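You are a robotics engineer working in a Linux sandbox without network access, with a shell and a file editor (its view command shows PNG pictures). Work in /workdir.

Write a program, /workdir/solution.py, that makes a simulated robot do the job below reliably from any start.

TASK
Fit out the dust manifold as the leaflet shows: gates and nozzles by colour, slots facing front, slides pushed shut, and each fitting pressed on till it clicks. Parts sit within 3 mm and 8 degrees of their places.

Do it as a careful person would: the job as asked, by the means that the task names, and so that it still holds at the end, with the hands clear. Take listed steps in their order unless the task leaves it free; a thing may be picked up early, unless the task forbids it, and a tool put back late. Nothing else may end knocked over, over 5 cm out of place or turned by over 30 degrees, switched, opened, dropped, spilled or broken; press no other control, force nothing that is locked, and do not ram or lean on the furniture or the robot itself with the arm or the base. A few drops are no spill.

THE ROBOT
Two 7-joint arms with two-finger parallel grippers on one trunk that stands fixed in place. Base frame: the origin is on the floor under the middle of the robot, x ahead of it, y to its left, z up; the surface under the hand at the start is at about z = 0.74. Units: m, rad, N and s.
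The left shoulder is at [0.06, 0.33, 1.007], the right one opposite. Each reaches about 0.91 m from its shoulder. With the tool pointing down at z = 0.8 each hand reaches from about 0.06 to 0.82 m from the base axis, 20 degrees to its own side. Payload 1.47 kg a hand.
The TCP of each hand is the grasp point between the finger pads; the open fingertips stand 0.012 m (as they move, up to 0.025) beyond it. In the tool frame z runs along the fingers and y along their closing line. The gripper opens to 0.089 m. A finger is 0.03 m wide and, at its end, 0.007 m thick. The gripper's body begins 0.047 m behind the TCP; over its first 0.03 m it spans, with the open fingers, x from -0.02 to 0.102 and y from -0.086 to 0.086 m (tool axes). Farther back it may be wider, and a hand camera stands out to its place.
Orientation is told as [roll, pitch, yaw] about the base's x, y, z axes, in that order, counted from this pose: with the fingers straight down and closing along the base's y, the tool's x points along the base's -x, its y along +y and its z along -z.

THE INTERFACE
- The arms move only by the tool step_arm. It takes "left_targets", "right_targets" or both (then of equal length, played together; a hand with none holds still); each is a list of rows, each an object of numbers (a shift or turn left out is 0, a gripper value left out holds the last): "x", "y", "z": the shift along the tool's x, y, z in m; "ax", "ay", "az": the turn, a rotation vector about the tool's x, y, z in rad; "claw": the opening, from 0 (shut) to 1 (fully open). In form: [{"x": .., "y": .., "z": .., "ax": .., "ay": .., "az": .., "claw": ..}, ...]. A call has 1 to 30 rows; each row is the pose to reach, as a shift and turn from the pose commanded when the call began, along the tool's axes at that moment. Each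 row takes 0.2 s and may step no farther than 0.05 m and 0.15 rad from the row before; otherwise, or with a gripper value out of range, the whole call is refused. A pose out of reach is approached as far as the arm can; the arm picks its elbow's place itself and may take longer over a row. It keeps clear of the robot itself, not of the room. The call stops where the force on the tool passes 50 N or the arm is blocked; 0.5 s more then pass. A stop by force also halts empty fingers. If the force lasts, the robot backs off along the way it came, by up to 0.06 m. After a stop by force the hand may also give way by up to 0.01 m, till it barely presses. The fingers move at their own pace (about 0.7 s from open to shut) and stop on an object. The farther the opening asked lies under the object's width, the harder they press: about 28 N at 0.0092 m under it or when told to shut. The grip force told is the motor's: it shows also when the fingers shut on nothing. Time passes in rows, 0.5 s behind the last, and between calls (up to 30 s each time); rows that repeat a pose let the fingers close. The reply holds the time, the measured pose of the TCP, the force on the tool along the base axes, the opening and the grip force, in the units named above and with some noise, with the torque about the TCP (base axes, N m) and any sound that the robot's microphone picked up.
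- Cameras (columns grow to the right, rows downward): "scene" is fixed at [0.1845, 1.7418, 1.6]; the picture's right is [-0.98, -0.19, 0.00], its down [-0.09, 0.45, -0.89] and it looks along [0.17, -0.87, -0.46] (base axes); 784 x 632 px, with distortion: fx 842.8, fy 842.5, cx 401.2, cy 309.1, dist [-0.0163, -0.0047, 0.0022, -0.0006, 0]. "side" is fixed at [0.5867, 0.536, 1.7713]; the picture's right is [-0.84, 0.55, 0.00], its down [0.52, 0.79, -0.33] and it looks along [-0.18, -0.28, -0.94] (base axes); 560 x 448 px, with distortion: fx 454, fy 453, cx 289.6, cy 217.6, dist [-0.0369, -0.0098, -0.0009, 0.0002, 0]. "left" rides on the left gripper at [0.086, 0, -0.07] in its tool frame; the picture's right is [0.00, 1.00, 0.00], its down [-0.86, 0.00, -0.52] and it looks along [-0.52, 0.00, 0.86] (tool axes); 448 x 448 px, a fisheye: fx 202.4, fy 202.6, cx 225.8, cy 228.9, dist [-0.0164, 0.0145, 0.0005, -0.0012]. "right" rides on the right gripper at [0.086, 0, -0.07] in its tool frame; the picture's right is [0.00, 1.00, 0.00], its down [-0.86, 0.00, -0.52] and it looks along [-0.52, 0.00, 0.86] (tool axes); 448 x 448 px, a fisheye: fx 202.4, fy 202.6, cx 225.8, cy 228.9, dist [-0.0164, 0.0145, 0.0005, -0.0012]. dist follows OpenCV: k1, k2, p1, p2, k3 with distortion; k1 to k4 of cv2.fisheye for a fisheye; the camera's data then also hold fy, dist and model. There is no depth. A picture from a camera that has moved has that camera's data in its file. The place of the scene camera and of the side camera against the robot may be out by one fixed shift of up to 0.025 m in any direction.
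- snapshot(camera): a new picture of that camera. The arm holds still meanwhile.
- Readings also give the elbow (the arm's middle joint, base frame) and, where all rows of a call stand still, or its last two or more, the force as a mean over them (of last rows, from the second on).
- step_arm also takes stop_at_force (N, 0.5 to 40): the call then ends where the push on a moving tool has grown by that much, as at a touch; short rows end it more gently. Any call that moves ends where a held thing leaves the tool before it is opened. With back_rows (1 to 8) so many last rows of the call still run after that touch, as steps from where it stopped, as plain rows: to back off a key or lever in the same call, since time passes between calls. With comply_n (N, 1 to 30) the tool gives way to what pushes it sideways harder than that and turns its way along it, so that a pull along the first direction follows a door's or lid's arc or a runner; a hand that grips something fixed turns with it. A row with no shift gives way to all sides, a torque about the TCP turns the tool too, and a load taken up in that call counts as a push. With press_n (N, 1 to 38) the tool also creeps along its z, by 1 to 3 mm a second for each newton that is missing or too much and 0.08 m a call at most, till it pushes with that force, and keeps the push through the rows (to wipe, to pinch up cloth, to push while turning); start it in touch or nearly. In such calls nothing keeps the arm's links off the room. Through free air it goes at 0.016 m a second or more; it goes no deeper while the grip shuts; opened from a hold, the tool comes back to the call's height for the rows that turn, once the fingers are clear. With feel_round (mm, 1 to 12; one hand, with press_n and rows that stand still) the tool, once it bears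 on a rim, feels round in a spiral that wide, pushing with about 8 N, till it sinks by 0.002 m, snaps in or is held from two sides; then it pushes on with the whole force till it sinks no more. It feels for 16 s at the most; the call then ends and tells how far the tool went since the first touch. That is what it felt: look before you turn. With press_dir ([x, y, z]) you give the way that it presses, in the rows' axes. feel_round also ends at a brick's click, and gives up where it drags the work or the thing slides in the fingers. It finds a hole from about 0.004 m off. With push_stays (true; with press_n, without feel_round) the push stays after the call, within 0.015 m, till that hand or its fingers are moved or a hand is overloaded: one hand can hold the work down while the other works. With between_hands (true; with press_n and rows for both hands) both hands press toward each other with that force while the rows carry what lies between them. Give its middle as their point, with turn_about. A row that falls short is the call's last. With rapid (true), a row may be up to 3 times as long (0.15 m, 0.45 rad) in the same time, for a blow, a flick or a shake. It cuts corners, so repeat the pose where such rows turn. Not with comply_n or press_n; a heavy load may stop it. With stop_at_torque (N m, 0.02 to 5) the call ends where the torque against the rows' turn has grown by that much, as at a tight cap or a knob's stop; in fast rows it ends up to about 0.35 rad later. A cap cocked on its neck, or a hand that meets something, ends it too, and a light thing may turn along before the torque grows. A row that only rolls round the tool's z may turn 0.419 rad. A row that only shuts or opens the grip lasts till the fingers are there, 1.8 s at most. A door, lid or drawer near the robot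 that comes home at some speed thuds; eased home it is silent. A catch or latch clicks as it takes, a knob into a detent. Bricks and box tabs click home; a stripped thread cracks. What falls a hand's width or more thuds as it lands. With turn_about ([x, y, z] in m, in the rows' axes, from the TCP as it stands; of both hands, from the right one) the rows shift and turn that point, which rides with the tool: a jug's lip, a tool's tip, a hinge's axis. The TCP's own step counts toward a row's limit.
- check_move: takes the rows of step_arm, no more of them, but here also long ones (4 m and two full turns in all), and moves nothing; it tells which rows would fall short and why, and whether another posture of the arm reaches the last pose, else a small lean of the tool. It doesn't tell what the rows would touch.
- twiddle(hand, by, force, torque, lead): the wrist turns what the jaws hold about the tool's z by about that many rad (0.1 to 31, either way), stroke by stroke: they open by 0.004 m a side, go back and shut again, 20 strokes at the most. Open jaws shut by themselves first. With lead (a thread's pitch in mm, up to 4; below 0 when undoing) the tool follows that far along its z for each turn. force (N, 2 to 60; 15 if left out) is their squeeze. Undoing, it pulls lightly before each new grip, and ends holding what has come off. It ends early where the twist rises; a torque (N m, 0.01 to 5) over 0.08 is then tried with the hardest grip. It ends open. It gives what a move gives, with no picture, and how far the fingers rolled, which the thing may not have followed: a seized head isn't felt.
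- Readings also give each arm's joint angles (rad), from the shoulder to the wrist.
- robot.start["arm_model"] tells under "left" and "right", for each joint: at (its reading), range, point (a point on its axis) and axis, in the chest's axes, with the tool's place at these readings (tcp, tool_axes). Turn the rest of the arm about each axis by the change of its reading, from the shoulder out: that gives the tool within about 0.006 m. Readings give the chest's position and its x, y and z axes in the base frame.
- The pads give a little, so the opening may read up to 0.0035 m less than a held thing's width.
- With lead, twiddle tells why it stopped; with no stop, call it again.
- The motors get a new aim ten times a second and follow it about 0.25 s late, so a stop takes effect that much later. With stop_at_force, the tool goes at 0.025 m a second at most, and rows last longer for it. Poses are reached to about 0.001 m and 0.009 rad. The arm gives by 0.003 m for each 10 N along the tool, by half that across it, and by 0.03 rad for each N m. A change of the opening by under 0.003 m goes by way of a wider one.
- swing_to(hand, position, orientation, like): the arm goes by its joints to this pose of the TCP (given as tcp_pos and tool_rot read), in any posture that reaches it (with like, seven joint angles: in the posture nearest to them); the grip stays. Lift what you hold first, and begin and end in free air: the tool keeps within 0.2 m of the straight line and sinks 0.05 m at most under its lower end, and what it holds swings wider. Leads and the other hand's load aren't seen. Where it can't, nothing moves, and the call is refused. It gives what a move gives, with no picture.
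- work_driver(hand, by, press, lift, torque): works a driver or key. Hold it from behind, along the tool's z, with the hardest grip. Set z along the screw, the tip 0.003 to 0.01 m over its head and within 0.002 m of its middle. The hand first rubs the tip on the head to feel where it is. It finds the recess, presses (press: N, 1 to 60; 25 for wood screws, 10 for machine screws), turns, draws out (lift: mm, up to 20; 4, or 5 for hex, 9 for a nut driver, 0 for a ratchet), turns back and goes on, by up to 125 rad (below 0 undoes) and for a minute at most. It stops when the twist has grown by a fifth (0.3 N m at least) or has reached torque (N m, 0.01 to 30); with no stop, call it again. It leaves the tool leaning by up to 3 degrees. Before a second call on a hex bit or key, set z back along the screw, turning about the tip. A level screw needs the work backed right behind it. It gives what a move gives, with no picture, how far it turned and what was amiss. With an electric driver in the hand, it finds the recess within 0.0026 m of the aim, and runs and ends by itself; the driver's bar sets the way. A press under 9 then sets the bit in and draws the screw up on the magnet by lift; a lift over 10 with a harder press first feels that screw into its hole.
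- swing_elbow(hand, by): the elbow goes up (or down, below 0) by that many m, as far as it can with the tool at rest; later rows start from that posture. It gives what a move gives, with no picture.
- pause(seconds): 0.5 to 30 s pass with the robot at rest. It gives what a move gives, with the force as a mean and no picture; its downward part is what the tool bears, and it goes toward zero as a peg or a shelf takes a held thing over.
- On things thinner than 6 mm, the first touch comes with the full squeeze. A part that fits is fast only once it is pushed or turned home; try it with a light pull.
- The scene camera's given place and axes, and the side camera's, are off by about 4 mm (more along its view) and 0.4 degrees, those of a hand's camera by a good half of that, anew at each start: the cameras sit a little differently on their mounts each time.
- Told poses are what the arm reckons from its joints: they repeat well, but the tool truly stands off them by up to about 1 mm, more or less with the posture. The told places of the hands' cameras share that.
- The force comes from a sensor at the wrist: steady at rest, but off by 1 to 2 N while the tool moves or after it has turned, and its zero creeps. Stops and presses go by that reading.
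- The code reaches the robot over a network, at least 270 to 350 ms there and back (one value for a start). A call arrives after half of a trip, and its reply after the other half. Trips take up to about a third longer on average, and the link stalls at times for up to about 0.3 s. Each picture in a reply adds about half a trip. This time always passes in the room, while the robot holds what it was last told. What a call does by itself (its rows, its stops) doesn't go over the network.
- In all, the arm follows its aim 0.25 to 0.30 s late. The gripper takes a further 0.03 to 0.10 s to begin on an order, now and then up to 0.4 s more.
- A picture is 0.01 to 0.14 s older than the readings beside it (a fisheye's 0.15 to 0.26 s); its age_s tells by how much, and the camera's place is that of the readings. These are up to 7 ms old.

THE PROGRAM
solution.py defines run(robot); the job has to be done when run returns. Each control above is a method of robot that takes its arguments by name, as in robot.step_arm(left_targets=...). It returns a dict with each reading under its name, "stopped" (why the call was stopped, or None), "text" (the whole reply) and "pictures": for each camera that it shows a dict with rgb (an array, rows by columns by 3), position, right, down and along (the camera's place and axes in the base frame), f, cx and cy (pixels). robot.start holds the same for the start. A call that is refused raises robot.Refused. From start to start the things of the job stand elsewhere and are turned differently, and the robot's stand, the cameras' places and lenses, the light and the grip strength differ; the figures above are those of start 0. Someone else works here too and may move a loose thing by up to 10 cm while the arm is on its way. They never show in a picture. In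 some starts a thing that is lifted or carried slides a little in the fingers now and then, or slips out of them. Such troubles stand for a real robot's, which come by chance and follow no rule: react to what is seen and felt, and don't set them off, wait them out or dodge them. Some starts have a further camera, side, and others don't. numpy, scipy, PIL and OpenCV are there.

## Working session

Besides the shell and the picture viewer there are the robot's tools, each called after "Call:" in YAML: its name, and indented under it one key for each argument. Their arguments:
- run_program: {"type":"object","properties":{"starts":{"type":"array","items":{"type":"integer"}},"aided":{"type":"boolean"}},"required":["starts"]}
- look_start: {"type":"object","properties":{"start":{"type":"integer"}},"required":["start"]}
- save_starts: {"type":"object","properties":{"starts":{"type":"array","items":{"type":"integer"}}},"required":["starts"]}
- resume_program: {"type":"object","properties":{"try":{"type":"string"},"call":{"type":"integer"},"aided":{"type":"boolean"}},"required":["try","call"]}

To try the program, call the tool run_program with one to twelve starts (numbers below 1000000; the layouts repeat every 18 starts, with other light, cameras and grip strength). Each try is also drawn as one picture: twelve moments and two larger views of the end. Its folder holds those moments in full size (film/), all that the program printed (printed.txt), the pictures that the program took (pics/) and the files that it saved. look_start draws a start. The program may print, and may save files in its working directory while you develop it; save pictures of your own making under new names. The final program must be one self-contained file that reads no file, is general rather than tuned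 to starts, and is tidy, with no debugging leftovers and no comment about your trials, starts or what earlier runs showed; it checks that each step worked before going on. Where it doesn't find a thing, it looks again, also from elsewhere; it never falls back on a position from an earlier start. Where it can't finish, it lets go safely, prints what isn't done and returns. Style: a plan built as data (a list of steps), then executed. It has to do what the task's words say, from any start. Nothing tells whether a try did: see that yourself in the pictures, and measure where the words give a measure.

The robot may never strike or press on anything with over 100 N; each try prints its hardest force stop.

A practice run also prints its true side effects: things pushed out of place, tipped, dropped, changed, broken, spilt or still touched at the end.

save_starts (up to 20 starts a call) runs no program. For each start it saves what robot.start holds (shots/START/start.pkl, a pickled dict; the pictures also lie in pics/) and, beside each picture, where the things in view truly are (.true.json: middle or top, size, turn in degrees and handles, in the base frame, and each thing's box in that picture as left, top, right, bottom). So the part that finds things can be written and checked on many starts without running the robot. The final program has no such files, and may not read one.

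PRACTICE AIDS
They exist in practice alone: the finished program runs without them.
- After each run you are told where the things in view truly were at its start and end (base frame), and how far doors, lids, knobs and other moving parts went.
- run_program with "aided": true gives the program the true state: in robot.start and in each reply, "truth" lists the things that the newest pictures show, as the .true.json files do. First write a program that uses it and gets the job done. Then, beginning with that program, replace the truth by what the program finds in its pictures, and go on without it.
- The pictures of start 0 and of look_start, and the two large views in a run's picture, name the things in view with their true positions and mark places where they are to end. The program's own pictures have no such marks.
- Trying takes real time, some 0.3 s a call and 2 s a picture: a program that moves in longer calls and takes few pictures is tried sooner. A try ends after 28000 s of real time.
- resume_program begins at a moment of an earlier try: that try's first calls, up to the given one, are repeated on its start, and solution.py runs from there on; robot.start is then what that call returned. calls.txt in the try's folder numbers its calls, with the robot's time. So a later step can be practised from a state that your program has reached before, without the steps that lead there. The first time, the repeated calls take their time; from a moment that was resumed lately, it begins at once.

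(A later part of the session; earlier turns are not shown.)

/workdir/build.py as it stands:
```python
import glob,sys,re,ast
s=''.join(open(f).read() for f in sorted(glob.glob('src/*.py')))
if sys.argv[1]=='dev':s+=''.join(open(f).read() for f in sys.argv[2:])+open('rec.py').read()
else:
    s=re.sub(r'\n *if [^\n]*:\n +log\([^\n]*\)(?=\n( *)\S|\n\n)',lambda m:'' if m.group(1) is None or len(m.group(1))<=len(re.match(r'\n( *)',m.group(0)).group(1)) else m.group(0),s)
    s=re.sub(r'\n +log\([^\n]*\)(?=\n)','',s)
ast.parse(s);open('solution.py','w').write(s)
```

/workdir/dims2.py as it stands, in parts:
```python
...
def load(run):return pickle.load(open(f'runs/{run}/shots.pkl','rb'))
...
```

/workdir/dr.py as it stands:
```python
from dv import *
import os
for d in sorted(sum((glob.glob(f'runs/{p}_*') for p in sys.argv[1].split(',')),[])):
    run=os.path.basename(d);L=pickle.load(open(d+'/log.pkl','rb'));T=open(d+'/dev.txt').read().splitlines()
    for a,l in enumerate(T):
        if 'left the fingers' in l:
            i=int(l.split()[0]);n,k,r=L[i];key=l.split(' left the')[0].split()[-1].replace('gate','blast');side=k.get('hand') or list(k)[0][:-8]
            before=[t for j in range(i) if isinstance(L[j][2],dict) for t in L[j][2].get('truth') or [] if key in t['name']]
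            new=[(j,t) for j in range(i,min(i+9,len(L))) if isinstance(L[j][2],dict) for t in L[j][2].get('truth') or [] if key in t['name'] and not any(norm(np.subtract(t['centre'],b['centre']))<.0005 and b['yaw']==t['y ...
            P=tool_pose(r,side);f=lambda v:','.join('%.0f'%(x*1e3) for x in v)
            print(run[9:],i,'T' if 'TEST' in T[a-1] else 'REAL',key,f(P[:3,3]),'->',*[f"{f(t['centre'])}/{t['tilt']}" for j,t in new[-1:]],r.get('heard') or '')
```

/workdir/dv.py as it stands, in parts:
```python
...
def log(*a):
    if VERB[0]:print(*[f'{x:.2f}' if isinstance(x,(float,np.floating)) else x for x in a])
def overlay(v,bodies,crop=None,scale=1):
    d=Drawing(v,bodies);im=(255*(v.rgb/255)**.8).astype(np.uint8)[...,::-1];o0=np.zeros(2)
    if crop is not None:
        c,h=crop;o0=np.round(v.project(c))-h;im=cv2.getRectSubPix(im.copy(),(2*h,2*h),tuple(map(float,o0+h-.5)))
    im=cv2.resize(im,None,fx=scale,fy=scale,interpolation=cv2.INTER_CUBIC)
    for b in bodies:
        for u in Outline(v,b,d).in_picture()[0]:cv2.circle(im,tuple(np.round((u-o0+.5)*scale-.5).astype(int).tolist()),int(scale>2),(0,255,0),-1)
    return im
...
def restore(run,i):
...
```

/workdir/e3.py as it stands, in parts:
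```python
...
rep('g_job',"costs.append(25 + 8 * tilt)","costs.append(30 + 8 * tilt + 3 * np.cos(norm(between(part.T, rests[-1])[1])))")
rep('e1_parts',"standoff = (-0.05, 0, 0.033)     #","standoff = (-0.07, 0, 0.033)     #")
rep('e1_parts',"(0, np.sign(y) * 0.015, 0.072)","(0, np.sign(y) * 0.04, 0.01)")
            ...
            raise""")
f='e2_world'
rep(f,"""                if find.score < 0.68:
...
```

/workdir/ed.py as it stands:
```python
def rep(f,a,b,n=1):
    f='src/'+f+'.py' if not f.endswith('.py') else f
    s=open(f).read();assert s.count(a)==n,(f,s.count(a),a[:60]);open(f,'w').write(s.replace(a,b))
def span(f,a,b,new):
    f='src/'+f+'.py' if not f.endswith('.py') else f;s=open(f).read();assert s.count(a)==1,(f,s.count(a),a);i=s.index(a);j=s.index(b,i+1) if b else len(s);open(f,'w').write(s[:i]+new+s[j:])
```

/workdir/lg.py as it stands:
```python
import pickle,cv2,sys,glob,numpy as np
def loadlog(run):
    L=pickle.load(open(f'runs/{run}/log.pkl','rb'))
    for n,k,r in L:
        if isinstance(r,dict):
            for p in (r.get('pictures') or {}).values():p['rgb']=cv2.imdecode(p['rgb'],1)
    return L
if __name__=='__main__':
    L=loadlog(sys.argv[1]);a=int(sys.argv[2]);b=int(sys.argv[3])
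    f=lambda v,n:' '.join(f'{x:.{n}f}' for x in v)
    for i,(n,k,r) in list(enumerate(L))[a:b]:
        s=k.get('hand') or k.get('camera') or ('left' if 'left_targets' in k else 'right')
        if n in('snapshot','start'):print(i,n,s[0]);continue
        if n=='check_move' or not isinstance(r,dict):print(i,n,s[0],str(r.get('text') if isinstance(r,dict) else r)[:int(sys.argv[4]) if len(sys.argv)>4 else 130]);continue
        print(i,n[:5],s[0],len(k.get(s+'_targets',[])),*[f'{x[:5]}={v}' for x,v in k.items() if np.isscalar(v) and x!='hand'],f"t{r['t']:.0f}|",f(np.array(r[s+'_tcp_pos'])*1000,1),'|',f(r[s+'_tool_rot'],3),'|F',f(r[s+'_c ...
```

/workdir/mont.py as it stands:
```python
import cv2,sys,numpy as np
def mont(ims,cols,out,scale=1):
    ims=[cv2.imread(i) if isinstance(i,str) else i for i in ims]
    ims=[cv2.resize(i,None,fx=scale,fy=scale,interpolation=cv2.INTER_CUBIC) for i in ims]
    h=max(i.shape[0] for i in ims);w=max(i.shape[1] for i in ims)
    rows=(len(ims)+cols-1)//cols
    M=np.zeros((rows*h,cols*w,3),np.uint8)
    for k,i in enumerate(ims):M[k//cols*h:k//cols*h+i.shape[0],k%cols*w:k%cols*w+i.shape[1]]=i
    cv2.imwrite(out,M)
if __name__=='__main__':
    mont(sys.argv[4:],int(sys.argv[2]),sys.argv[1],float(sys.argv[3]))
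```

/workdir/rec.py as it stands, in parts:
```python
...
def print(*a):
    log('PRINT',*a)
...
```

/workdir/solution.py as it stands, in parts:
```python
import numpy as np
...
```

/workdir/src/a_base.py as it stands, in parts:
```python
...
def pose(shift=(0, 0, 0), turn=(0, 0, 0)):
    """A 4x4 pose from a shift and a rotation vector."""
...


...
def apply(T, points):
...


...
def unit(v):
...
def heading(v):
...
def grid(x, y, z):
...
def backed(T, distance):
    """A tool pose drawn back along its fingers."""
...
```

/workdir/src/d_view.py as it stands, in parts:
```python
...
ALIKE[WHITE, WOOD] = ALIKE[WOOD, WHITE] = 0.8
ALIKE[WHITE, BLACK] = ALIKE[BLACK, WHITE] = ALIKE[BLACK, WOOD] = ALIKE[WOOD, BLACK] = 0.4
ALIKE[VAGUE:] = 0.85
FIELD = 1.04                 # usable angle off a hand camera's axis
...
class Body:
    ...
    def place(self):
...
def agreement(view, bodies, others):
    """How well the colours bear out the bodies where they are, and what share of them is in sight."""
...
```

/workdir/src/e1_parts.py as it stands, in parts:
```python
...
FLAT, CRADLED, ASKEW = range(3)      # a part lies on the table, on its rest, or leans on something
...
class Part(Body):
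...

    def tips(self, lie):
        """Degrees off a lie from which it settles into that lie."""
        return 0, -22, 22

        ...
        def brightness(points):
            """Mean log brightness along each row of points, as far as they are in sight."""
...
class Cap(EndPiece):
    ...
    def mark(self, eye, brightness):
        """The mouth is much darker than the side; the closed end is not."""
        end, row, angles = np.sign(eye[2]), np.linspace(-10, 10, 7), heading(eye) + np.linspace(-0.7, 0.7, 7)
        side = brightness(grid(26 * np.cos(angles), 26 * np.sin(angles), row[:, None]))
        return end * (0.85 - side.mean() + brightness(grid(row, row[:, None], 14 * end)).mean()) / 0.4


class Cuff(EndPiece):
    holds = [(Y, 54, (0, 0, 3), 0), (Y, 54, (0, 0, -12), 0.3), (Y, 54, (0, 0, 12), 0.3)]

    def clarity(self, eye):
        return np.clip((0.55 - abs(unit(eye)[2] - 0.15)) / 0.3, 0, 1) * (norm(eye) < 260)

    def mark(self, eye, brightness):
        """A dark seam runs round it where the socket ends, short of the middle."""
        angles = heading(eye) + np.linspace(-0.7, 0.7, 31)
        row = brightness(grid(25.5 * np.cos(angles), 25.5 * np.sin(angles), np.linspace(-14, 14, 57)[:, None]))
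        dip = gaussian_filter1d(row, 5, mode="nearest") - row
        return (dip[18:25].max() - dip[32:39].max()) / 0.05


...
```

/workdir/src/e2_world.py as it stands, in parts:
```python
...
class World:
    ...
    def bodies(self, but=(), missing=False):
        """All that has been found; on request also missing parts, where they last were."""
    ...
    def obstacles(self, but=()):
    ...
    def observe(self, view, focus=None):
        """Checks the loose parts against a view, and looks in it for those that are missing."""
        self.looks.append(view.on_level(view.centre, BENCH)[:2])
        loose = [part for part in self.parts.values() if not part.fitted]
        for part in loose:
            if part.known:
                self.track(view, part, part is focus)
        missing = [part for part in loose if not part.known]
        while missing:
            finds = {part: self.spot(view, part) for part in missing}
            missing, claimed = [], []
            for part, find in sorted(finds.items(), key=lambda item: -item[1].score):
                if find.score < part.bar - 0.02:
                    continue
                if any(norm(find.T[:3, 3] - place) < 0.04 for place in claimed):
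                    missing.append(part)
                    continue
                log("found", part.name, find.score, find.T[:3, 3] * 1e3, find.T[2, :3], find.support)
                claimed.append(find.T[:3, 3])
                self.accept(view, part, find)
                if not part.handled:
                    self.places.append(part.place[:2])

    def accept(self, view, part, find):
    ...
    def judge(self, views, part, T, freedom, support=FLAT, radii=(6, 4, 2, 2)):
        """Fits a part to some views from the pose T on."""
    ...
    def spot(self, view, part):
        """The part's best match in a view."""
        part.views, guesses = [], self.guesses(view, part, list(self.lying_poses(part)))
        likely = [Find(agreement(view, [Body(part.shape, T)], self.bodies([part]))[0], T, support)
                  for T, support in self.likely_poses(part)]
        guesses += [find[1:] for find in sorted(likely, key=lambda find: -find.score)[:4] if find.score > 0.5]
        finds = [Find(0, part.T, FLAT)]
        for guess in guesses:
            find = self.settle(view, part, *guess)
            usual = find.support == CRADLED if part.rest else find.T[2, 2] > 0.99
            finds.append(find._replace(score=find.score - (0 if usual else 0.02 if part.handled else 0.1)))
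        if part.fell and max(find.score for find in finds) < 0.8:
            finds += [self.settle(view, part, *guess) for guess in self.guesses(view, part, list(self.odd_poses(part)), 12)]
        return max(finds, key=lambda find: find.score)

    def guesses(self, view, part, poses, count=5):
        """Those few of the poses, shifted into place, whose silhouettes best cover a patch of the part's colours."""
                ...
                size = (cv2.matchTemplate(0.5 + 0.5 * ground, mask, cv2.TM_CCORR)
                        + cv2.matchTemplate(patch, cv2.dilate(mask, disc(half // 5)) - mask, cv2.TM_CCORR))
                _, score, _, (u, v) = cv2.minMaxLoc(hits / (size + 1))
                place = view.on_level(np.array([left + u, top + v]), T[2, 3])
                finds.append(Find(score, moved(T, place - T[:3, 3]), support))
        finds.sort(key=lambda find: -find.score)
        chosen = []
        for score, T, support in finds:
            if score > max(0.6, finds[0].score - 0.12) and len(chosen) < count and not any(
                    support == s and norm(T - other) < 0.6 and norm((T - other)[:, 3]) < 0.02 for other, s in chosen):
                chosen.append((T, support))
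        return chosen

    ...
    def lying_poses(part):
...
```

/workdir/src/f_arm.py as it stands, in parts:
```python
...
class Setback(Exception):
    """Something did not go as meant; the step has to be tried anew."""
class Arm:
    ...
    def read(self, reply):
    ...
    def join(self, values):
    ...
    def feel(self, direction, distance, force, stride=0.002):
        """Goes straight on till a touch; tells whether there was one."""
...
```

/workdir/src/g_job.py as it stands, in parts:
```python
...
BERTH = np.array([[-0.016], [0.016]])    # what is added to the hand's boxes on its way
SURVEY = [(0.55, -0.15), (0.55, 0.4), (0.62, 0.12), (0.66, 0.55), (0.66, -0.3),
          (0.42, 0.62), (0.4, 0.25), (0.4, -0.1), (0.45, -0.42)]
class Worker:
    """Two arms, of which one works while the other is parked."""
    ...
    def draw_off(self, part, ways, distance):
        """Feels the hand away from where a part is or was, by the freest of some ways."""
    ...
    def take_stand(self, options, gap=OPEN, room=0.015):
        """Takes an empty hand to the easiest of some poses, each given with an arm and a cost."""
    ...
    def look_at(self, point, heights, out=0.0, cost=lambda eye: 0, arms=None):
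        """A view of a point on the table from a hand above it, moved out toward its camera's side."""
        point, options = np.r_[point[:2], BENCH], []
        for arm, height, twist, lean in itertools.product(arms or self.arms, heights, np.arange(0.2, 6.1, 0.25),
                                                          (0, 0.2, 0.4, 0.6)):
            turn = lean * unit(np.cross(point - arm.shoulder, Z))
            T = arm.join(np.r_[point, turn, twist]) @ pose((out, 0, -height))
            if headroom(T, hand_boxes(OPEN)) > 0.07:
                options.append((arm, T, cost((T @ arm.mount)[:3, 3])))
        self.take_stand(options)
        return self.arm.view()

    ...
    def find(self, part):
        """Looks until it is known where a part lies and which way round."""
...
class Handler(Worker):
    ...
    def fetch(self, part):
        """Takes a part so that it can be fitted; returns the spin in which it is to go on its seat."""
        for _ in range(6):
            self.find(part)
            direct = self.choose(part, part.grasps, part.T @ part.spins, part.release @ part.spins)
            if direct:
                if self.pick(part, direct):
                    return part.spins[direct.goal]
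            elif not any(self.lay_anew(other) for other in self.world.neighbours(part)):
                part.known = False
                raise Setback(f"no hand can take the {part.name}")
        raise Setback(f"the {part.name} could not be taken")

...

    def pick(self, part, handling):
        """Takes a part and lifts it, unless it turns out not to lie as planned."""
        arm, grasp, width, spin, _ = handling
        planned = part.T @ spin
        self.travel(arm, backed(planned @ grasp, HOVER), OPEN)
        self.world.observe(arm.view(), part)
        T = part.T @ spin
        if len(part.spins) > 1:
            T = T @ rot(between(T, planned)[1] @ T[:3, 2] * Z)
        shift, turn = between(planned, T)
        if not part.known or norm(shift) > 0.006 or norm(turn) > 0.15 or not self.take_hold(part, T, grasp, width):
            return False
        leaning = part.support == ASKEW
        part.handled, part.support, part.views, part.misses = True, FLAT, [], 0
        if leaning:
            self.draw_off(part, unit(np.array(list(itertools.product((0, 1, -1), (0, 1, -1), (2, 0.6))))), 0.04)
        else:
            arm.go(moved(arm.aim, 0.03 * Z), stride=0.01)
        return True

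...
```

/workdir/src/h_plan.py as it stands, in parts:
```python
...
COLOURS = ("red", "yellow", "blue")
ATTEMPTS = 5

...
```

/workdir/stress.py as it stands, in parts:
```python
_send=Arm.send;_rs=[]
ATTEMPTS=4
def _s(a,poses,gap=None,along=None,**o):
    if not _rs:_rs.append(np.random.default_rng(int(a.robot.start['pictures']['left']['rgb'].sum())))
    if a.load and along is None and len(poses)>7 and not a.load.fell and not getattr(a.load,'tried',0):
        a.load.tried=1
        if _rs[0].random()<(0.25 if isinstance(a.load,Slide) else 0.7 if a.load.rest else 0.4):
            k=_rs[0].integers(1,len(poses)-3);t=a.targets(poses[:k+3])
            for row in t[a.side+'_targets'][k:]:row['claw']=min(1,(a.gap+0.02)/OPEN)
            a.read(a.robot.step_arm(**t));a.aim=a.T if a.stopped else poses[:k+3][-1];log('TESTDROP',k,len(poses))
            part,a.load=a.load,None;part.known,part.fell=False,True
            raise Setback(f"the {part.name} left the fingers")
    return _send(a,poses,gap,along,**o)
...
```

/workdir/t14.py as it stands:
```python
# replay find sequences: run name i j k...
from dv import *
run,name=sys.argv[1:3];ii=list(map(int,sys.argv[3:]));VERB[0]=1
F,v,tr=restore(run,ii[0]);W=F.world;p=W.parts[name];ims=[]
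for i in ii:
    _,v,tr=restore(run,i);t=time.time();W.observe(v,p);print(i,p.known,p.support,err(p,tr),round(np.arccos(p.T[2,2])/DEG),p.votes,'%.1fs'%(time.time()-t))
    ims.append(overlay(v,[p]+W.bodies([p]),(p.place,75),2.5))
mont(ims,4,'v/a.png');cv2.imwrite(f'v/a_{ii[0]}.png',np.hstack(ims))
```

View /workdir/v/a.png

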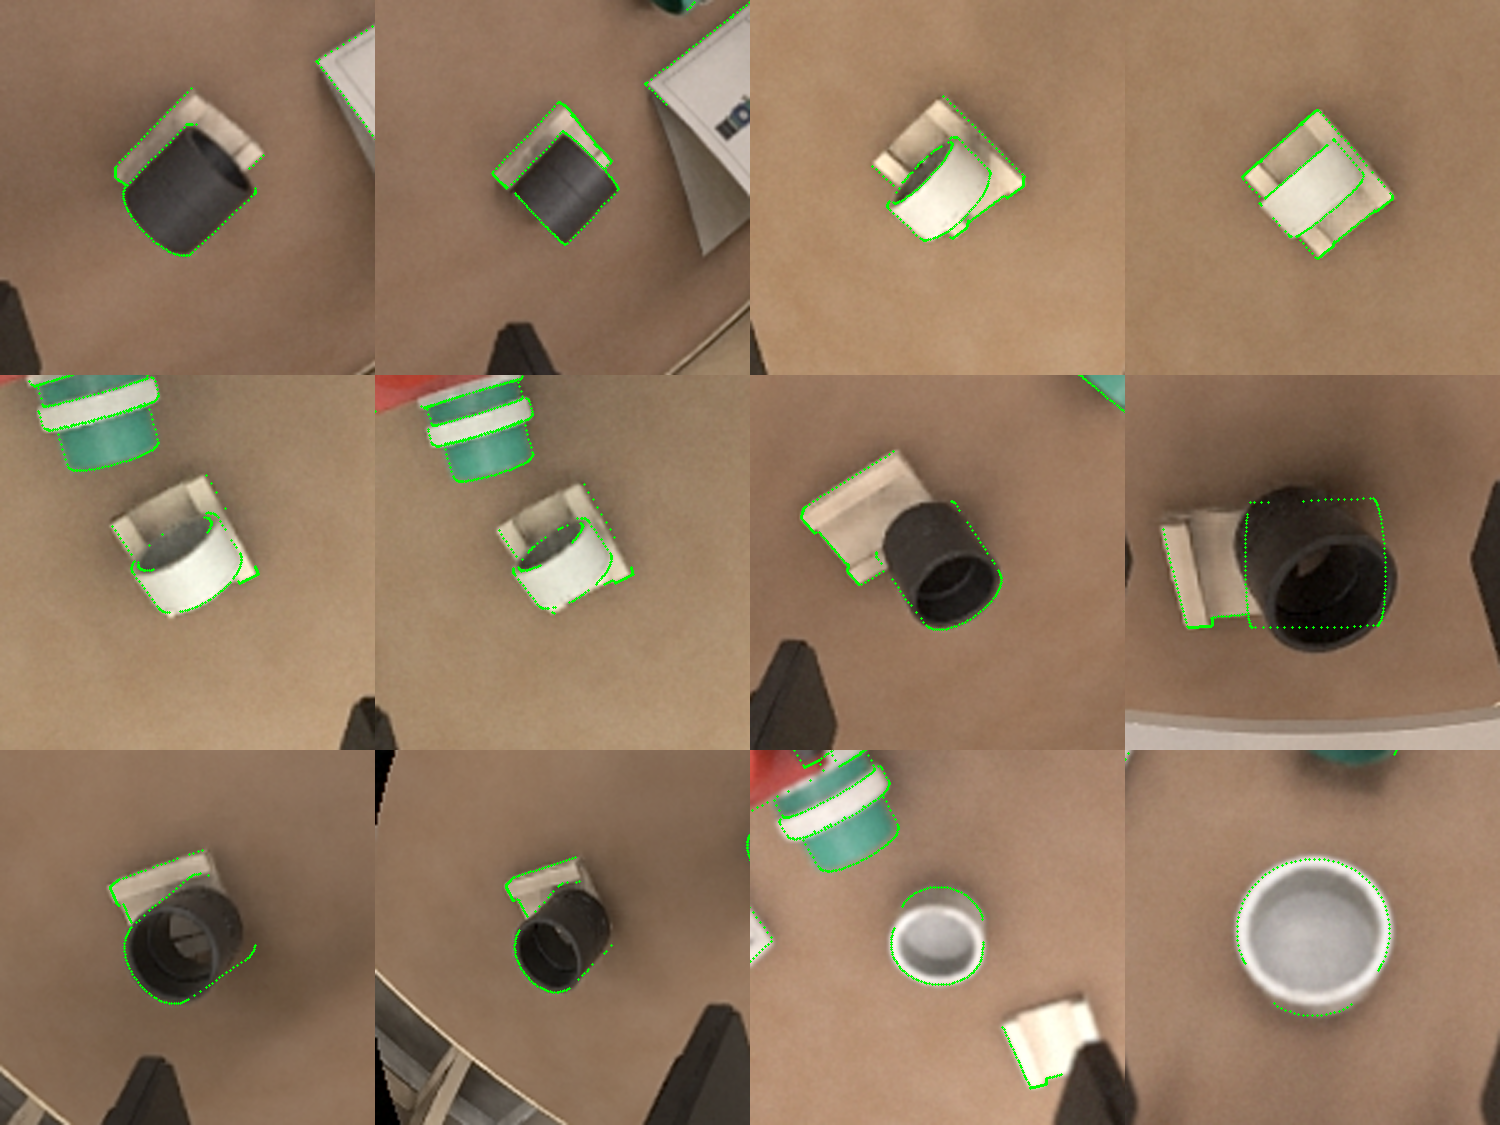

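```bash
cd /workdir && python - <<'E'
from ed import *
f='e2_world'
rep(f,"part.views, guesses = [], self.guesses(view, part, list(self.lying_poses(part)))","guesses = self.guesses(view, part, list(self.lying_poses(part)))")
rep(f,"""                if find.score < part.bar - 0.02:
                    continue
                if any(norm(find.T[:3, 3] - place) < 0.04 for place in claimed):
                    missing.append(part)
                    continue
                log("found", part.name, find.score, find.T[:3, 3] * 1e3, find.T[2, :3], find.support)
                claimed.append(find.T[:3, 3])
                self.accept(view, part, find)
                if not part.handled:
                    self.places.append(part.place[:2])
""","""                if find.score < part.bar - 0.02:
                    part.views = []
                elif any(norm(find.T[:3, 3] - place) < 0.04 for place in claimed):
                    missing.append(part)
                else:
                    log("found", part.name, find.score, find.T[:3, 3] * 1e3, find.T[2, :3], find.support)
                    claimed.append(find.T[:3, 3])
                    self.accept(view, part, find)
                    if not part.handled:
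                        self.places.append(part.place[:2])
""")
span('e1_parts','''        """The mouth is much darker''','''

class Cuff''','''        """The mouth is much darker than the side or, lit from above, than its rim; the closed end is not."""
        end, row = np.sign(eye[2]), np.linspace(-10, 10, 7)
        if abs(self.T[2, 2]) > 0.7:
            radii, angles = np.arange(17, 27)[:, None], np.linspace(0, 6, 24)
            rings = brightness(grid(radii * np.cos(angles), radii * np.sin(angles), 14 * end))
            return end * (rings[6:].max() - rings[:5].min() - 0.1) / 0.08
        angles = heading(eye) + np.linspace(-0.7, 0.7, 7)
        side = brightness(grid(26 * np.cos(angles), 26 * np.sin(angles), row[:, None]))
        return end * (0.85 - side.mean() + brightness(grid(row, row[:, None], 14 * end)).mean()) / 0.4
''')
E
(python t14.py 011_start30 "hose cuff" 651 654 660 663; python t14.py 011_start30 "end cap" 536 540 543 547) > v/o.txt & python t14.py 011_start31 "hose cuff" 493 499 505 508 ; wait; cat v/o.txt; python -c "
import cv2,numpy as np
r=lambda i:cv2.imread(f'v/a_{i}.png')
cv2.imwrite('v/a.png',np.vstack([r(651),r(493)]))"
```

```text
found hose cuff 0.71 [ 542.22 -132.94  777.95] [-0.99  0.05 -0.1 ] 2
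493 True 2 (array([0.22, 3.06, 1.95]), np.float64(-75.18095559984133)) 96 [0. 0.] 11.7s
 see hose cuff 0.61 [-1.01  4.37  5.09] 2.57 2
lost hose cuff 0.80
found hose cuff 0.70 [ 538.48 -138.06  774.42] [0.21 0.04 0.98] 2
499 True 2 (array([-3.52, -2.06, -1.58]), np.float64(94.08755628940636)) 12 [0. 0.] 15.3s
 see hose cuff 0.80 [3.73 1.63 0.43] 3.96 2
505 True 2 (array([ 0.21, -0.43, -1.15]), np.float64(157.17122834081135)) 11 [0. 0.] 5.2s
 see hose cuff 0.77 [-0.42  0.37  1.06] -0.42 2
508 True 2 (array([-0.21, -0.06, -0.09]), np.float64(-20.138128812712885)) 169 [ 0.   -0.02] 0.8s
found hose cuff 0.77 [ 729.64 -214.7   770.43] [-0.32  0.94  0.14] 2
651 True 2 (array([-0.36, -1.7 , -2.57]), np.float64(-9.721276605864333)) 82 [0. 0.] 9.1s
 see hose cuff 0.56 [-1.62  1.29  1.94] -1.75 2
lost hose cuff 0.74
654 False 2 (array([-0.36, -1.7 , -2.57]), np.float64(-9.721276605864333)) 82 [0. 0.] 17.4s
found hose cuff 0.76 [ 732.31 -214.78  767.  ] [-1.  0.  0.] 0
660 True 0 (array([ 2.31, -1.78, -6.  ]), np.float64(9.667346563875677)) 90 [0. 0.] 12.0s
 see hose cuff 0.61 [0.04 0.12 0.  ] 0.77 0
lost hose cuff 0.76
663 False 0 (array([ 2.31, -1.78, -6.  ]), np.float64(9.667346563875677)) 90 [0. 0.] 17.8s
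found end cap 0.86 [732.51 339.69 754.  ] [0. 0. 1.] 0
536 True 0 (array([0.51, 1.69, 0.  ]), np.float64(175.0)) 0 [ 1. -1.] 1.4s
 see end cap 0.81 [-0.98 -2.42  0.  ] 0.76 0
540 True 0 (array([-0.47, -0.72,  0.  ]), np.float64(175.0)) 0 [ 2. -2.] 0.7s
 see end cap 0.82 [0.1  0.48 0.  ] -0.61 0
543 True 0 (array([-0.37, -0.24,  0.  ]), np.float64(175.0)) 0 [ 3. -3.] 1.0s
lost end cap 0.00
547 False 0 (array([  -7.37,   67.76, -100.  ]), np.float64(117.0)) 0 [ 3. -3.] 0.3s
```

View /workdir/v/a.png

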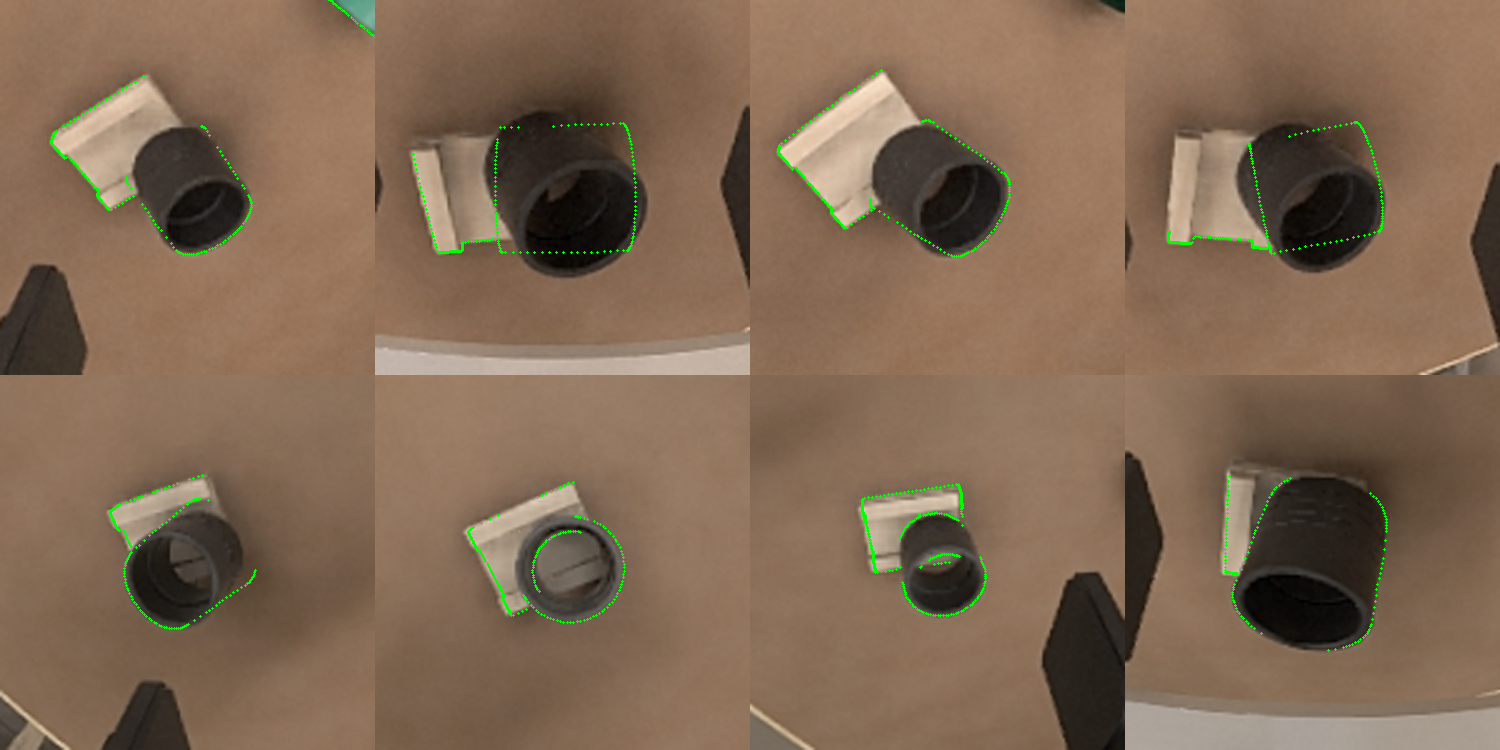

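```bash
cd /workdir && sed -i 's/return end \* (rings\[6:\].max() - rings\[:5\].min() - 0.1) \/ 0.08/return end * (0.1 - rings[6:].max() + rings[:5].min()) \/ 0.08/' src/e1_parts.py && python t14.py 011_start30 "end cap" 536 540 543 | grep -v see; cat > t20.py <<'E'
from dv import *
run='011_start30';ims=[]
F,v1,tr=restore(run,651);v2=restore(run,654)[1];W=F.world;p=W.parts['hose cuff']
for vs in ([v1],[v2],[v1,v2]):
    fs=[W.judge(vs,p,pose((.73,-.213,.773),17*DEG*np.array([np.cos(a),np.sin(a),0])*k),ANYHOW,ASKEW,(8,6,4,3,2)) for a,k in [(0,0)]+[(a,1) for a in np.arange(0,6.2,.8)]]
    print([(round(float(f.score),2),round(np.arccos(f.T[2,2])/DEG)) for f in fs])
f=max(fs,key=lambda f:f.score);p.T=f.T;print(f.T,apply(f.T,p.shape.cloud)[:,2].min(),[agreement(v,[p],W.bodies([p])) for v in vs])
for v in vs:
    for poses,n in((W.lying_poses,5),(W.odd_poses,12)):
        print([round(np.arccos(abs(T[2,2]))/DEG) for T,s in W.guesses(v,p,list(poses(p)),n)])
mont([overlay(v,[p]+W.bodies([p]),(p.place,62),3) for v in vs],2,'v/a.png')
E
python t20.py
```

```text
found end cap 0.86 [732.51 339.69 754.  ] [0. 0. 1.] 0
536 True 0 (array([0.51, 1.69, 0.  ]), np.float64(84.46705085212629)) 180 [ 1. -1.] 1.5s
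540 True 0 (array([-0.79, -0.21,  0.  ]), np.float64(83.45271083132766)) 180 [ 2. -2.] 1.0s
543 True 0 (array([-0.55, -0.11,  0.  ]), np.float64(83.41483074053258)) 180 [ 3. -3.] 1.5s
[(0.94, 17), (0.94, 17), (0.95, 17), (0.94, 17), (0.93, 17), (0.93, 17), (0.94, 16), (0.95, 17), (0.94, 16)]
[(0.84, 18), (0.87, 17), (0.84, 18), (0.84, 18), (0.84, 18), (0.84, 18), (0.82, 18), (0.82, 18), (0.67, 13)]
[(0.88, 17), (0.88, 17), (0.87, 17), (0.87, 17), (0.88, 17), (0.87, 17), (0.87, 17), (0.87, 17), (0.88, 17)]
[[ 0.96  0.04  0.26  0.73]
 [-0.08  0.99  0.12 -0.21]
 [-0.26 -0.14  0.96  0.77]
 [ 0.    0.    0.    1.  ]] 0.7387190234497363 [(np.float64(0.918270969449341), np.float64(1.0)), (np.float64(0.8155353086214538), np.float64(1.0))]
[90, 90, 90, 90, 90]
[83, 83, 76, 82, 89, 88, 77, 75, 89, 79, 58, 79]
[90, 90, 90, 90, 0]
[90, 85, 78, 89, 88, 88, 76, 80, 85, 83, 84, 85]
```

```bash
cd /workdir && python - <<'E'
from ed import *
f='e2_world'
rep(f,"""            if score > max(0.6, finds[0].score - 0.12) and len(chosen) < count and not any(
                    support == s and norm(T - other) < 0.6 and norm((T - other)[:, 3]) < 0.02 for other, s in chosen):
""","""            if score > max(0.6, finds[0].score - 0.12 - 0.08 * part.fell) and len(chosen) < count and not any(
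                    support == s and part.looks_alike(T, other) for other, s in chosen):
""")
rep('e1_parts','''    def tips(self, lie):
        """Degrees''','''    def looks_alike(self, A, B):
        """Whether it has much the same outline in two poses."""
        turns = np.concatenate([self.spins @ flip @ twin for flip in self.flips for twin in self.twins])
        return norm((A - B)[:, 3]) < 0.02 and norm(A @ turns - B, axis=(1, 2)).min() < 0.6

    def tips(self, lie):
        """Degrees''')
rep('d_view',"ALIKE[BLACK, WOOD] = ALIKE[WOOD, BLACK] = 0.4\n","ALIKE[BLACK, WOOD] = 0.4\nALIKE[WOOD, BLACK] = 0.28\n")
E
(python t14.py 011_start30 "hose cuff" 651 654 ) > v/o.txt & python t14.py 011_start31 "hose cuff" 493 499 ; wait; cat v/o.txt; grep -n "left the fingers" runs/010_start19/dev.txt; cat b2.py | head -40
```

```text
found hose cuff 0.80 [ 542.15 -136.08  775.47] [0.02 0.19 0.98] 2
493 True 2 (array([ 0.15, -0.08, -0.53]), np.float64(153.4913779558382)) 11 [0. 0.] 12.0s
 see hose cuff 0.81 [ 0.08 -0.3  -0.41] -0.46 2
499 True 2 (array([ 0.23, -0.38, -0.94]), np.float64(157.5341904767027)) 11 [0. 0.] 0.8s
found hose cuff 0.86 [ 729.64 -214.78  769.38] [-0.27 -0.12  0.95] 2
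651 True 2 (array([-0.36, -1.78, -3.62]), np.float64(-140.962524216103)) 163 [0. 0.] 2.2s
 see hose cuff 0.84 [-0.91  1.43  2.96] 1.14 2
654 True 2 (array([-1.27, -0.35, -0.65]), np.float64(-136.83329274288965)) 163 [0. 0.] 0.7s
93:200 PRINT shut the blue gate with a slide: the blue gate's slide left the fingers
146:323 PRINT press on the hose cuff: the hose cuff left the fingers
# held fits: H0 against slip hypotheses, with made-up slips
from dv import *
import re,os,collections
R=collections.defaultdict(list)
for d in sorted(glob.glob(f'runs/{sys.argv[1]}_*'))[int(sys.argv[3])::2]:
    run=os.path.basename(d);L,S=rundata(run);done=set()
    for i,s in S.items():
        n=s['load']
        if not n or n in done or not re.search(sys.argv[2],n):continue
        done.add(n);F,v,tr=restore(run,i);a=F.arm;p=a.load;W=F.world;e=err(p,tr)
        if abs(e[0][2])>1.9:continue
        W.sight_manifold(v)
        true=moved(p.T,-1e-3*e[0]*(1,1,0)@a.T[:3,0]*a.T[:3,0]*(1,1,0));axis=a.T[:3,1];rs=np.random.default_rng(i)
        for name,x in (('none',(0,0)),('drop4',(1,0)),('drop8',(2,0)),('turn+',(0.3,1.2)),('turn-',(0.3,-1.2))):
            slips=np.array([np.r_[-4*MM*Z,0,0,0],0.15*np.r_[np.cross(axis,true[:3,3]-apply(a.T,0.012*Z)),axis]])
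            p.T=moved(moved(true,*(-np.array(x)@slips).reshape(2,3)),rs.normal()*0.5e-3*a.T[:3,0]*(1,1,0))
            s0,T0=W.judge(v,p,p.T,play((0.6,0.2,0.3),(0.3,0.5,0.3),a.T),radii=(3,2))
            fr=np.r_[slips,play((0.4,0.2,0),(0,0,0),a.T)[:2]]
            s1,T1=max((W.judge(v,p,moved(p.T,*(np.array(y)@slips).reshape(2,3)),fr,radii=(6,3,2)) for y in ((0,0),(1.5,0),(0.5,1.3),(0.5,-1.3))),key=lambda r:r[0])
            tip=-0.025*Z if 'slide' not in n else np.array([.03,0,-.01]);way=true[:3,:3]@p.way
            f=lambda T:(norm(np.cross(apply(T,tip)-apply(true,tip),way))*1e3,abs(between(T,true)[1]@axis)/DEG)
            R[n.split()[-1],name].append([s0,s1,s1-s0,*f(T0),*f(T1)])
pickle.dump(dict(R),open(f'v/b2_{sys.argv[3]}.pkl','wb'))
```

```bash
cd /workdir && python - <<'E'
from ed import *
rep('g_job',"""                part.known = False
                raise Setback(f"no hand can take the {part.name}")
""","""                self.drag(part)
""")
rep('g_job','''    def pick(self, part, handling):''','''    def drag(self, part):
        """Draws a part that no hand can take into the open, with the fingertips on top of it."""
        points, things = apply(part.T, part.shape.cloud), cKDTree(self.world.obstacles([part]))
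        top = np.r_[part.place[:2], points[norm((points - part.place)[:, :2], axis=1) < 0.025, 2].max()]
        ways = [rot(k * 30 * DEG * Z)[:3, 0] for k in range(12)]
        way = max(ways, key=lambda way: things.query(part.place + np.outer((0.02, 0.04, 0.06), way))[0].sum())
        part.known, part.handled, part.views = False, True, []
        self.take_stand([(arm, backed(arm.join(np.r_[top + 0.02 * Z, lean * np.cross(Z, way), twist]), 0.024), 0)
                         for arm in self.arms for twist in TWISTS for lean in (0, 0.25, 0.5)], 0.02, 0.004)
        self.arm.feel(-Z, 0.04, 4)
        self.arm.feel(way, 0.06, 10, 0.004)
        self.draw_off(part, UPWARD, 0.04)

    def pick(self, part, handling):''')
rep('g_job',"unit(np.array(list(itertools.product((0, 1, -1), (0, 1, -1), (2, 0.6)))))","UPWARD")
rep('g_job',"SURVEY = [","TWISTS = np.arange(0.2, 6.1, 0.25)\nUPWARD = unit(np.array(list(itertools.product((0, 1, -1), (0, 1, -1), (2, 0.6)))))\nSURVEY = [")
rep('g_job',"""itertools.product(arms or self.arms, heights, np.arange(0.2, 6.1, 0.25),
                                                          (0, 0.2, 0.4, 0.6)):""","itertools.product(arms or self.arms, heights, TWISTS, (0, 0.2, 0.4, 0.6)):")
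rep('h_plan',"ATTEMPTS = 5","ATTEMPTS = 8")
E
for r in 006 007 008 009 010; do python dr.py $r 2>&1 | cut -c1-100 | tail -12; done; python - <<'E'
import pickle
S=pickle.load(open('runs/010_start19/state.pkl','rb'));print([i for i in S if i>323][:5])
E
```

```text
Traceback (most recent call last):
  File "/workdir/dr.py", line 4, in <module>
    run=os.path.basename(d);L=pickle.load(open(d+'/log.pkl','rb'));T=open(d+'/dev.txt').read().split
                                                                     ~~~~^^^^^^^^^^^^^^
FileNotFoundError: [Errno 2] No such file or directory: 'runs/006_start0/dev.txt'
11 106 REAL slide 482,247,859 -> 482,148,751/0 
11 121 REAL slide 489,287,865 -> 493,200,751/0 
11 228 REAL nozzle 504,35,892 -> 410,-178,762/101 
11 303 REAL nozzle 422,187,838 -> 419,214,762/101 
3 63 REAL blast 609,200,915 -> 742,332,765/0 thud
3 153 REAL slide 600,27,910 -> 603,55,769/90 thud
15 134 REAL slide 521,240,899 -> 479,197,751/0 
16 224 REAL nozzle 595,-180,942 -> -210,-735,23/99 thud, thud
19 200 REAL slide 414,54,894 -> 371,112,751/0 
19 323 REAL cuff 539,-71,864 -> 546,-49,774/107 
20 111 REAL slide 552,62,799 -> 531,60,751/0 
20 184 REAL slide 541,177,796 -> 564,188,751/0 
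3 171 REAL slide 568,44,868 -> 551,57,751/0 thud
[329, 332, 338, 341, 345]
```

```bash
cd /workdir && python t14.py 010_start19 "hose cuff" 329 332 | grep -v "^found\| see"; python - <<'E'
s=open('stress.py').read()
s=s.replace("ATTEMPTS=4","ATTEMPTS=6").replace("(0.25 if isinstance(a.load,Slide) else 0.7 if a.load.rest else 0.4)","(0.45 if isinstance(a.load,Slide) else 0.5 if a.load.rest else 0.25)").replace("k=_rs[0].integers(1,len(poses)-3)","k=_rs[0].integers(len(poses)//3,len(poses)-3)")
s+='''_fe=Handler.fetch
def _f(s,p):
    if _rs and not p.handled and not p.rest and _rs[0].random()<0.07:
        s.find(p);log('TESTDRAG',p.name);s.drag(p)
    return _fe(s,p)
Handler.fetch=_f
_fi=Worker.find
def _g(s,p):
    if getattr(p,'gone',0)>=2:raise Setback('skip: left the fingers')
    try:_fi(s,p)
    except Setback as e:
        p.gone=getattr(p,'gone',0)+('not in sight' in str(e));raise
Worker.find=_g
'''
open('stress.py','w').write(s)
E
python build.py dev stress.py; rm -rf runs/00[1-7]_*; df -h . | tail -1
```

```text
329 True 2 (array([ 0.46, -1.6 , -4.98]), np.float64(87.62625120610748)) 76 [0. 0.] 1.3s
332 True 2 (array([-0.7 ,  0.13,  0.01]), np.float64(-91.92561539832765)) 106 [ 0.06 -0.14] 0.4s
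/dev/vda        252G  3.8G   78G   5% /
```

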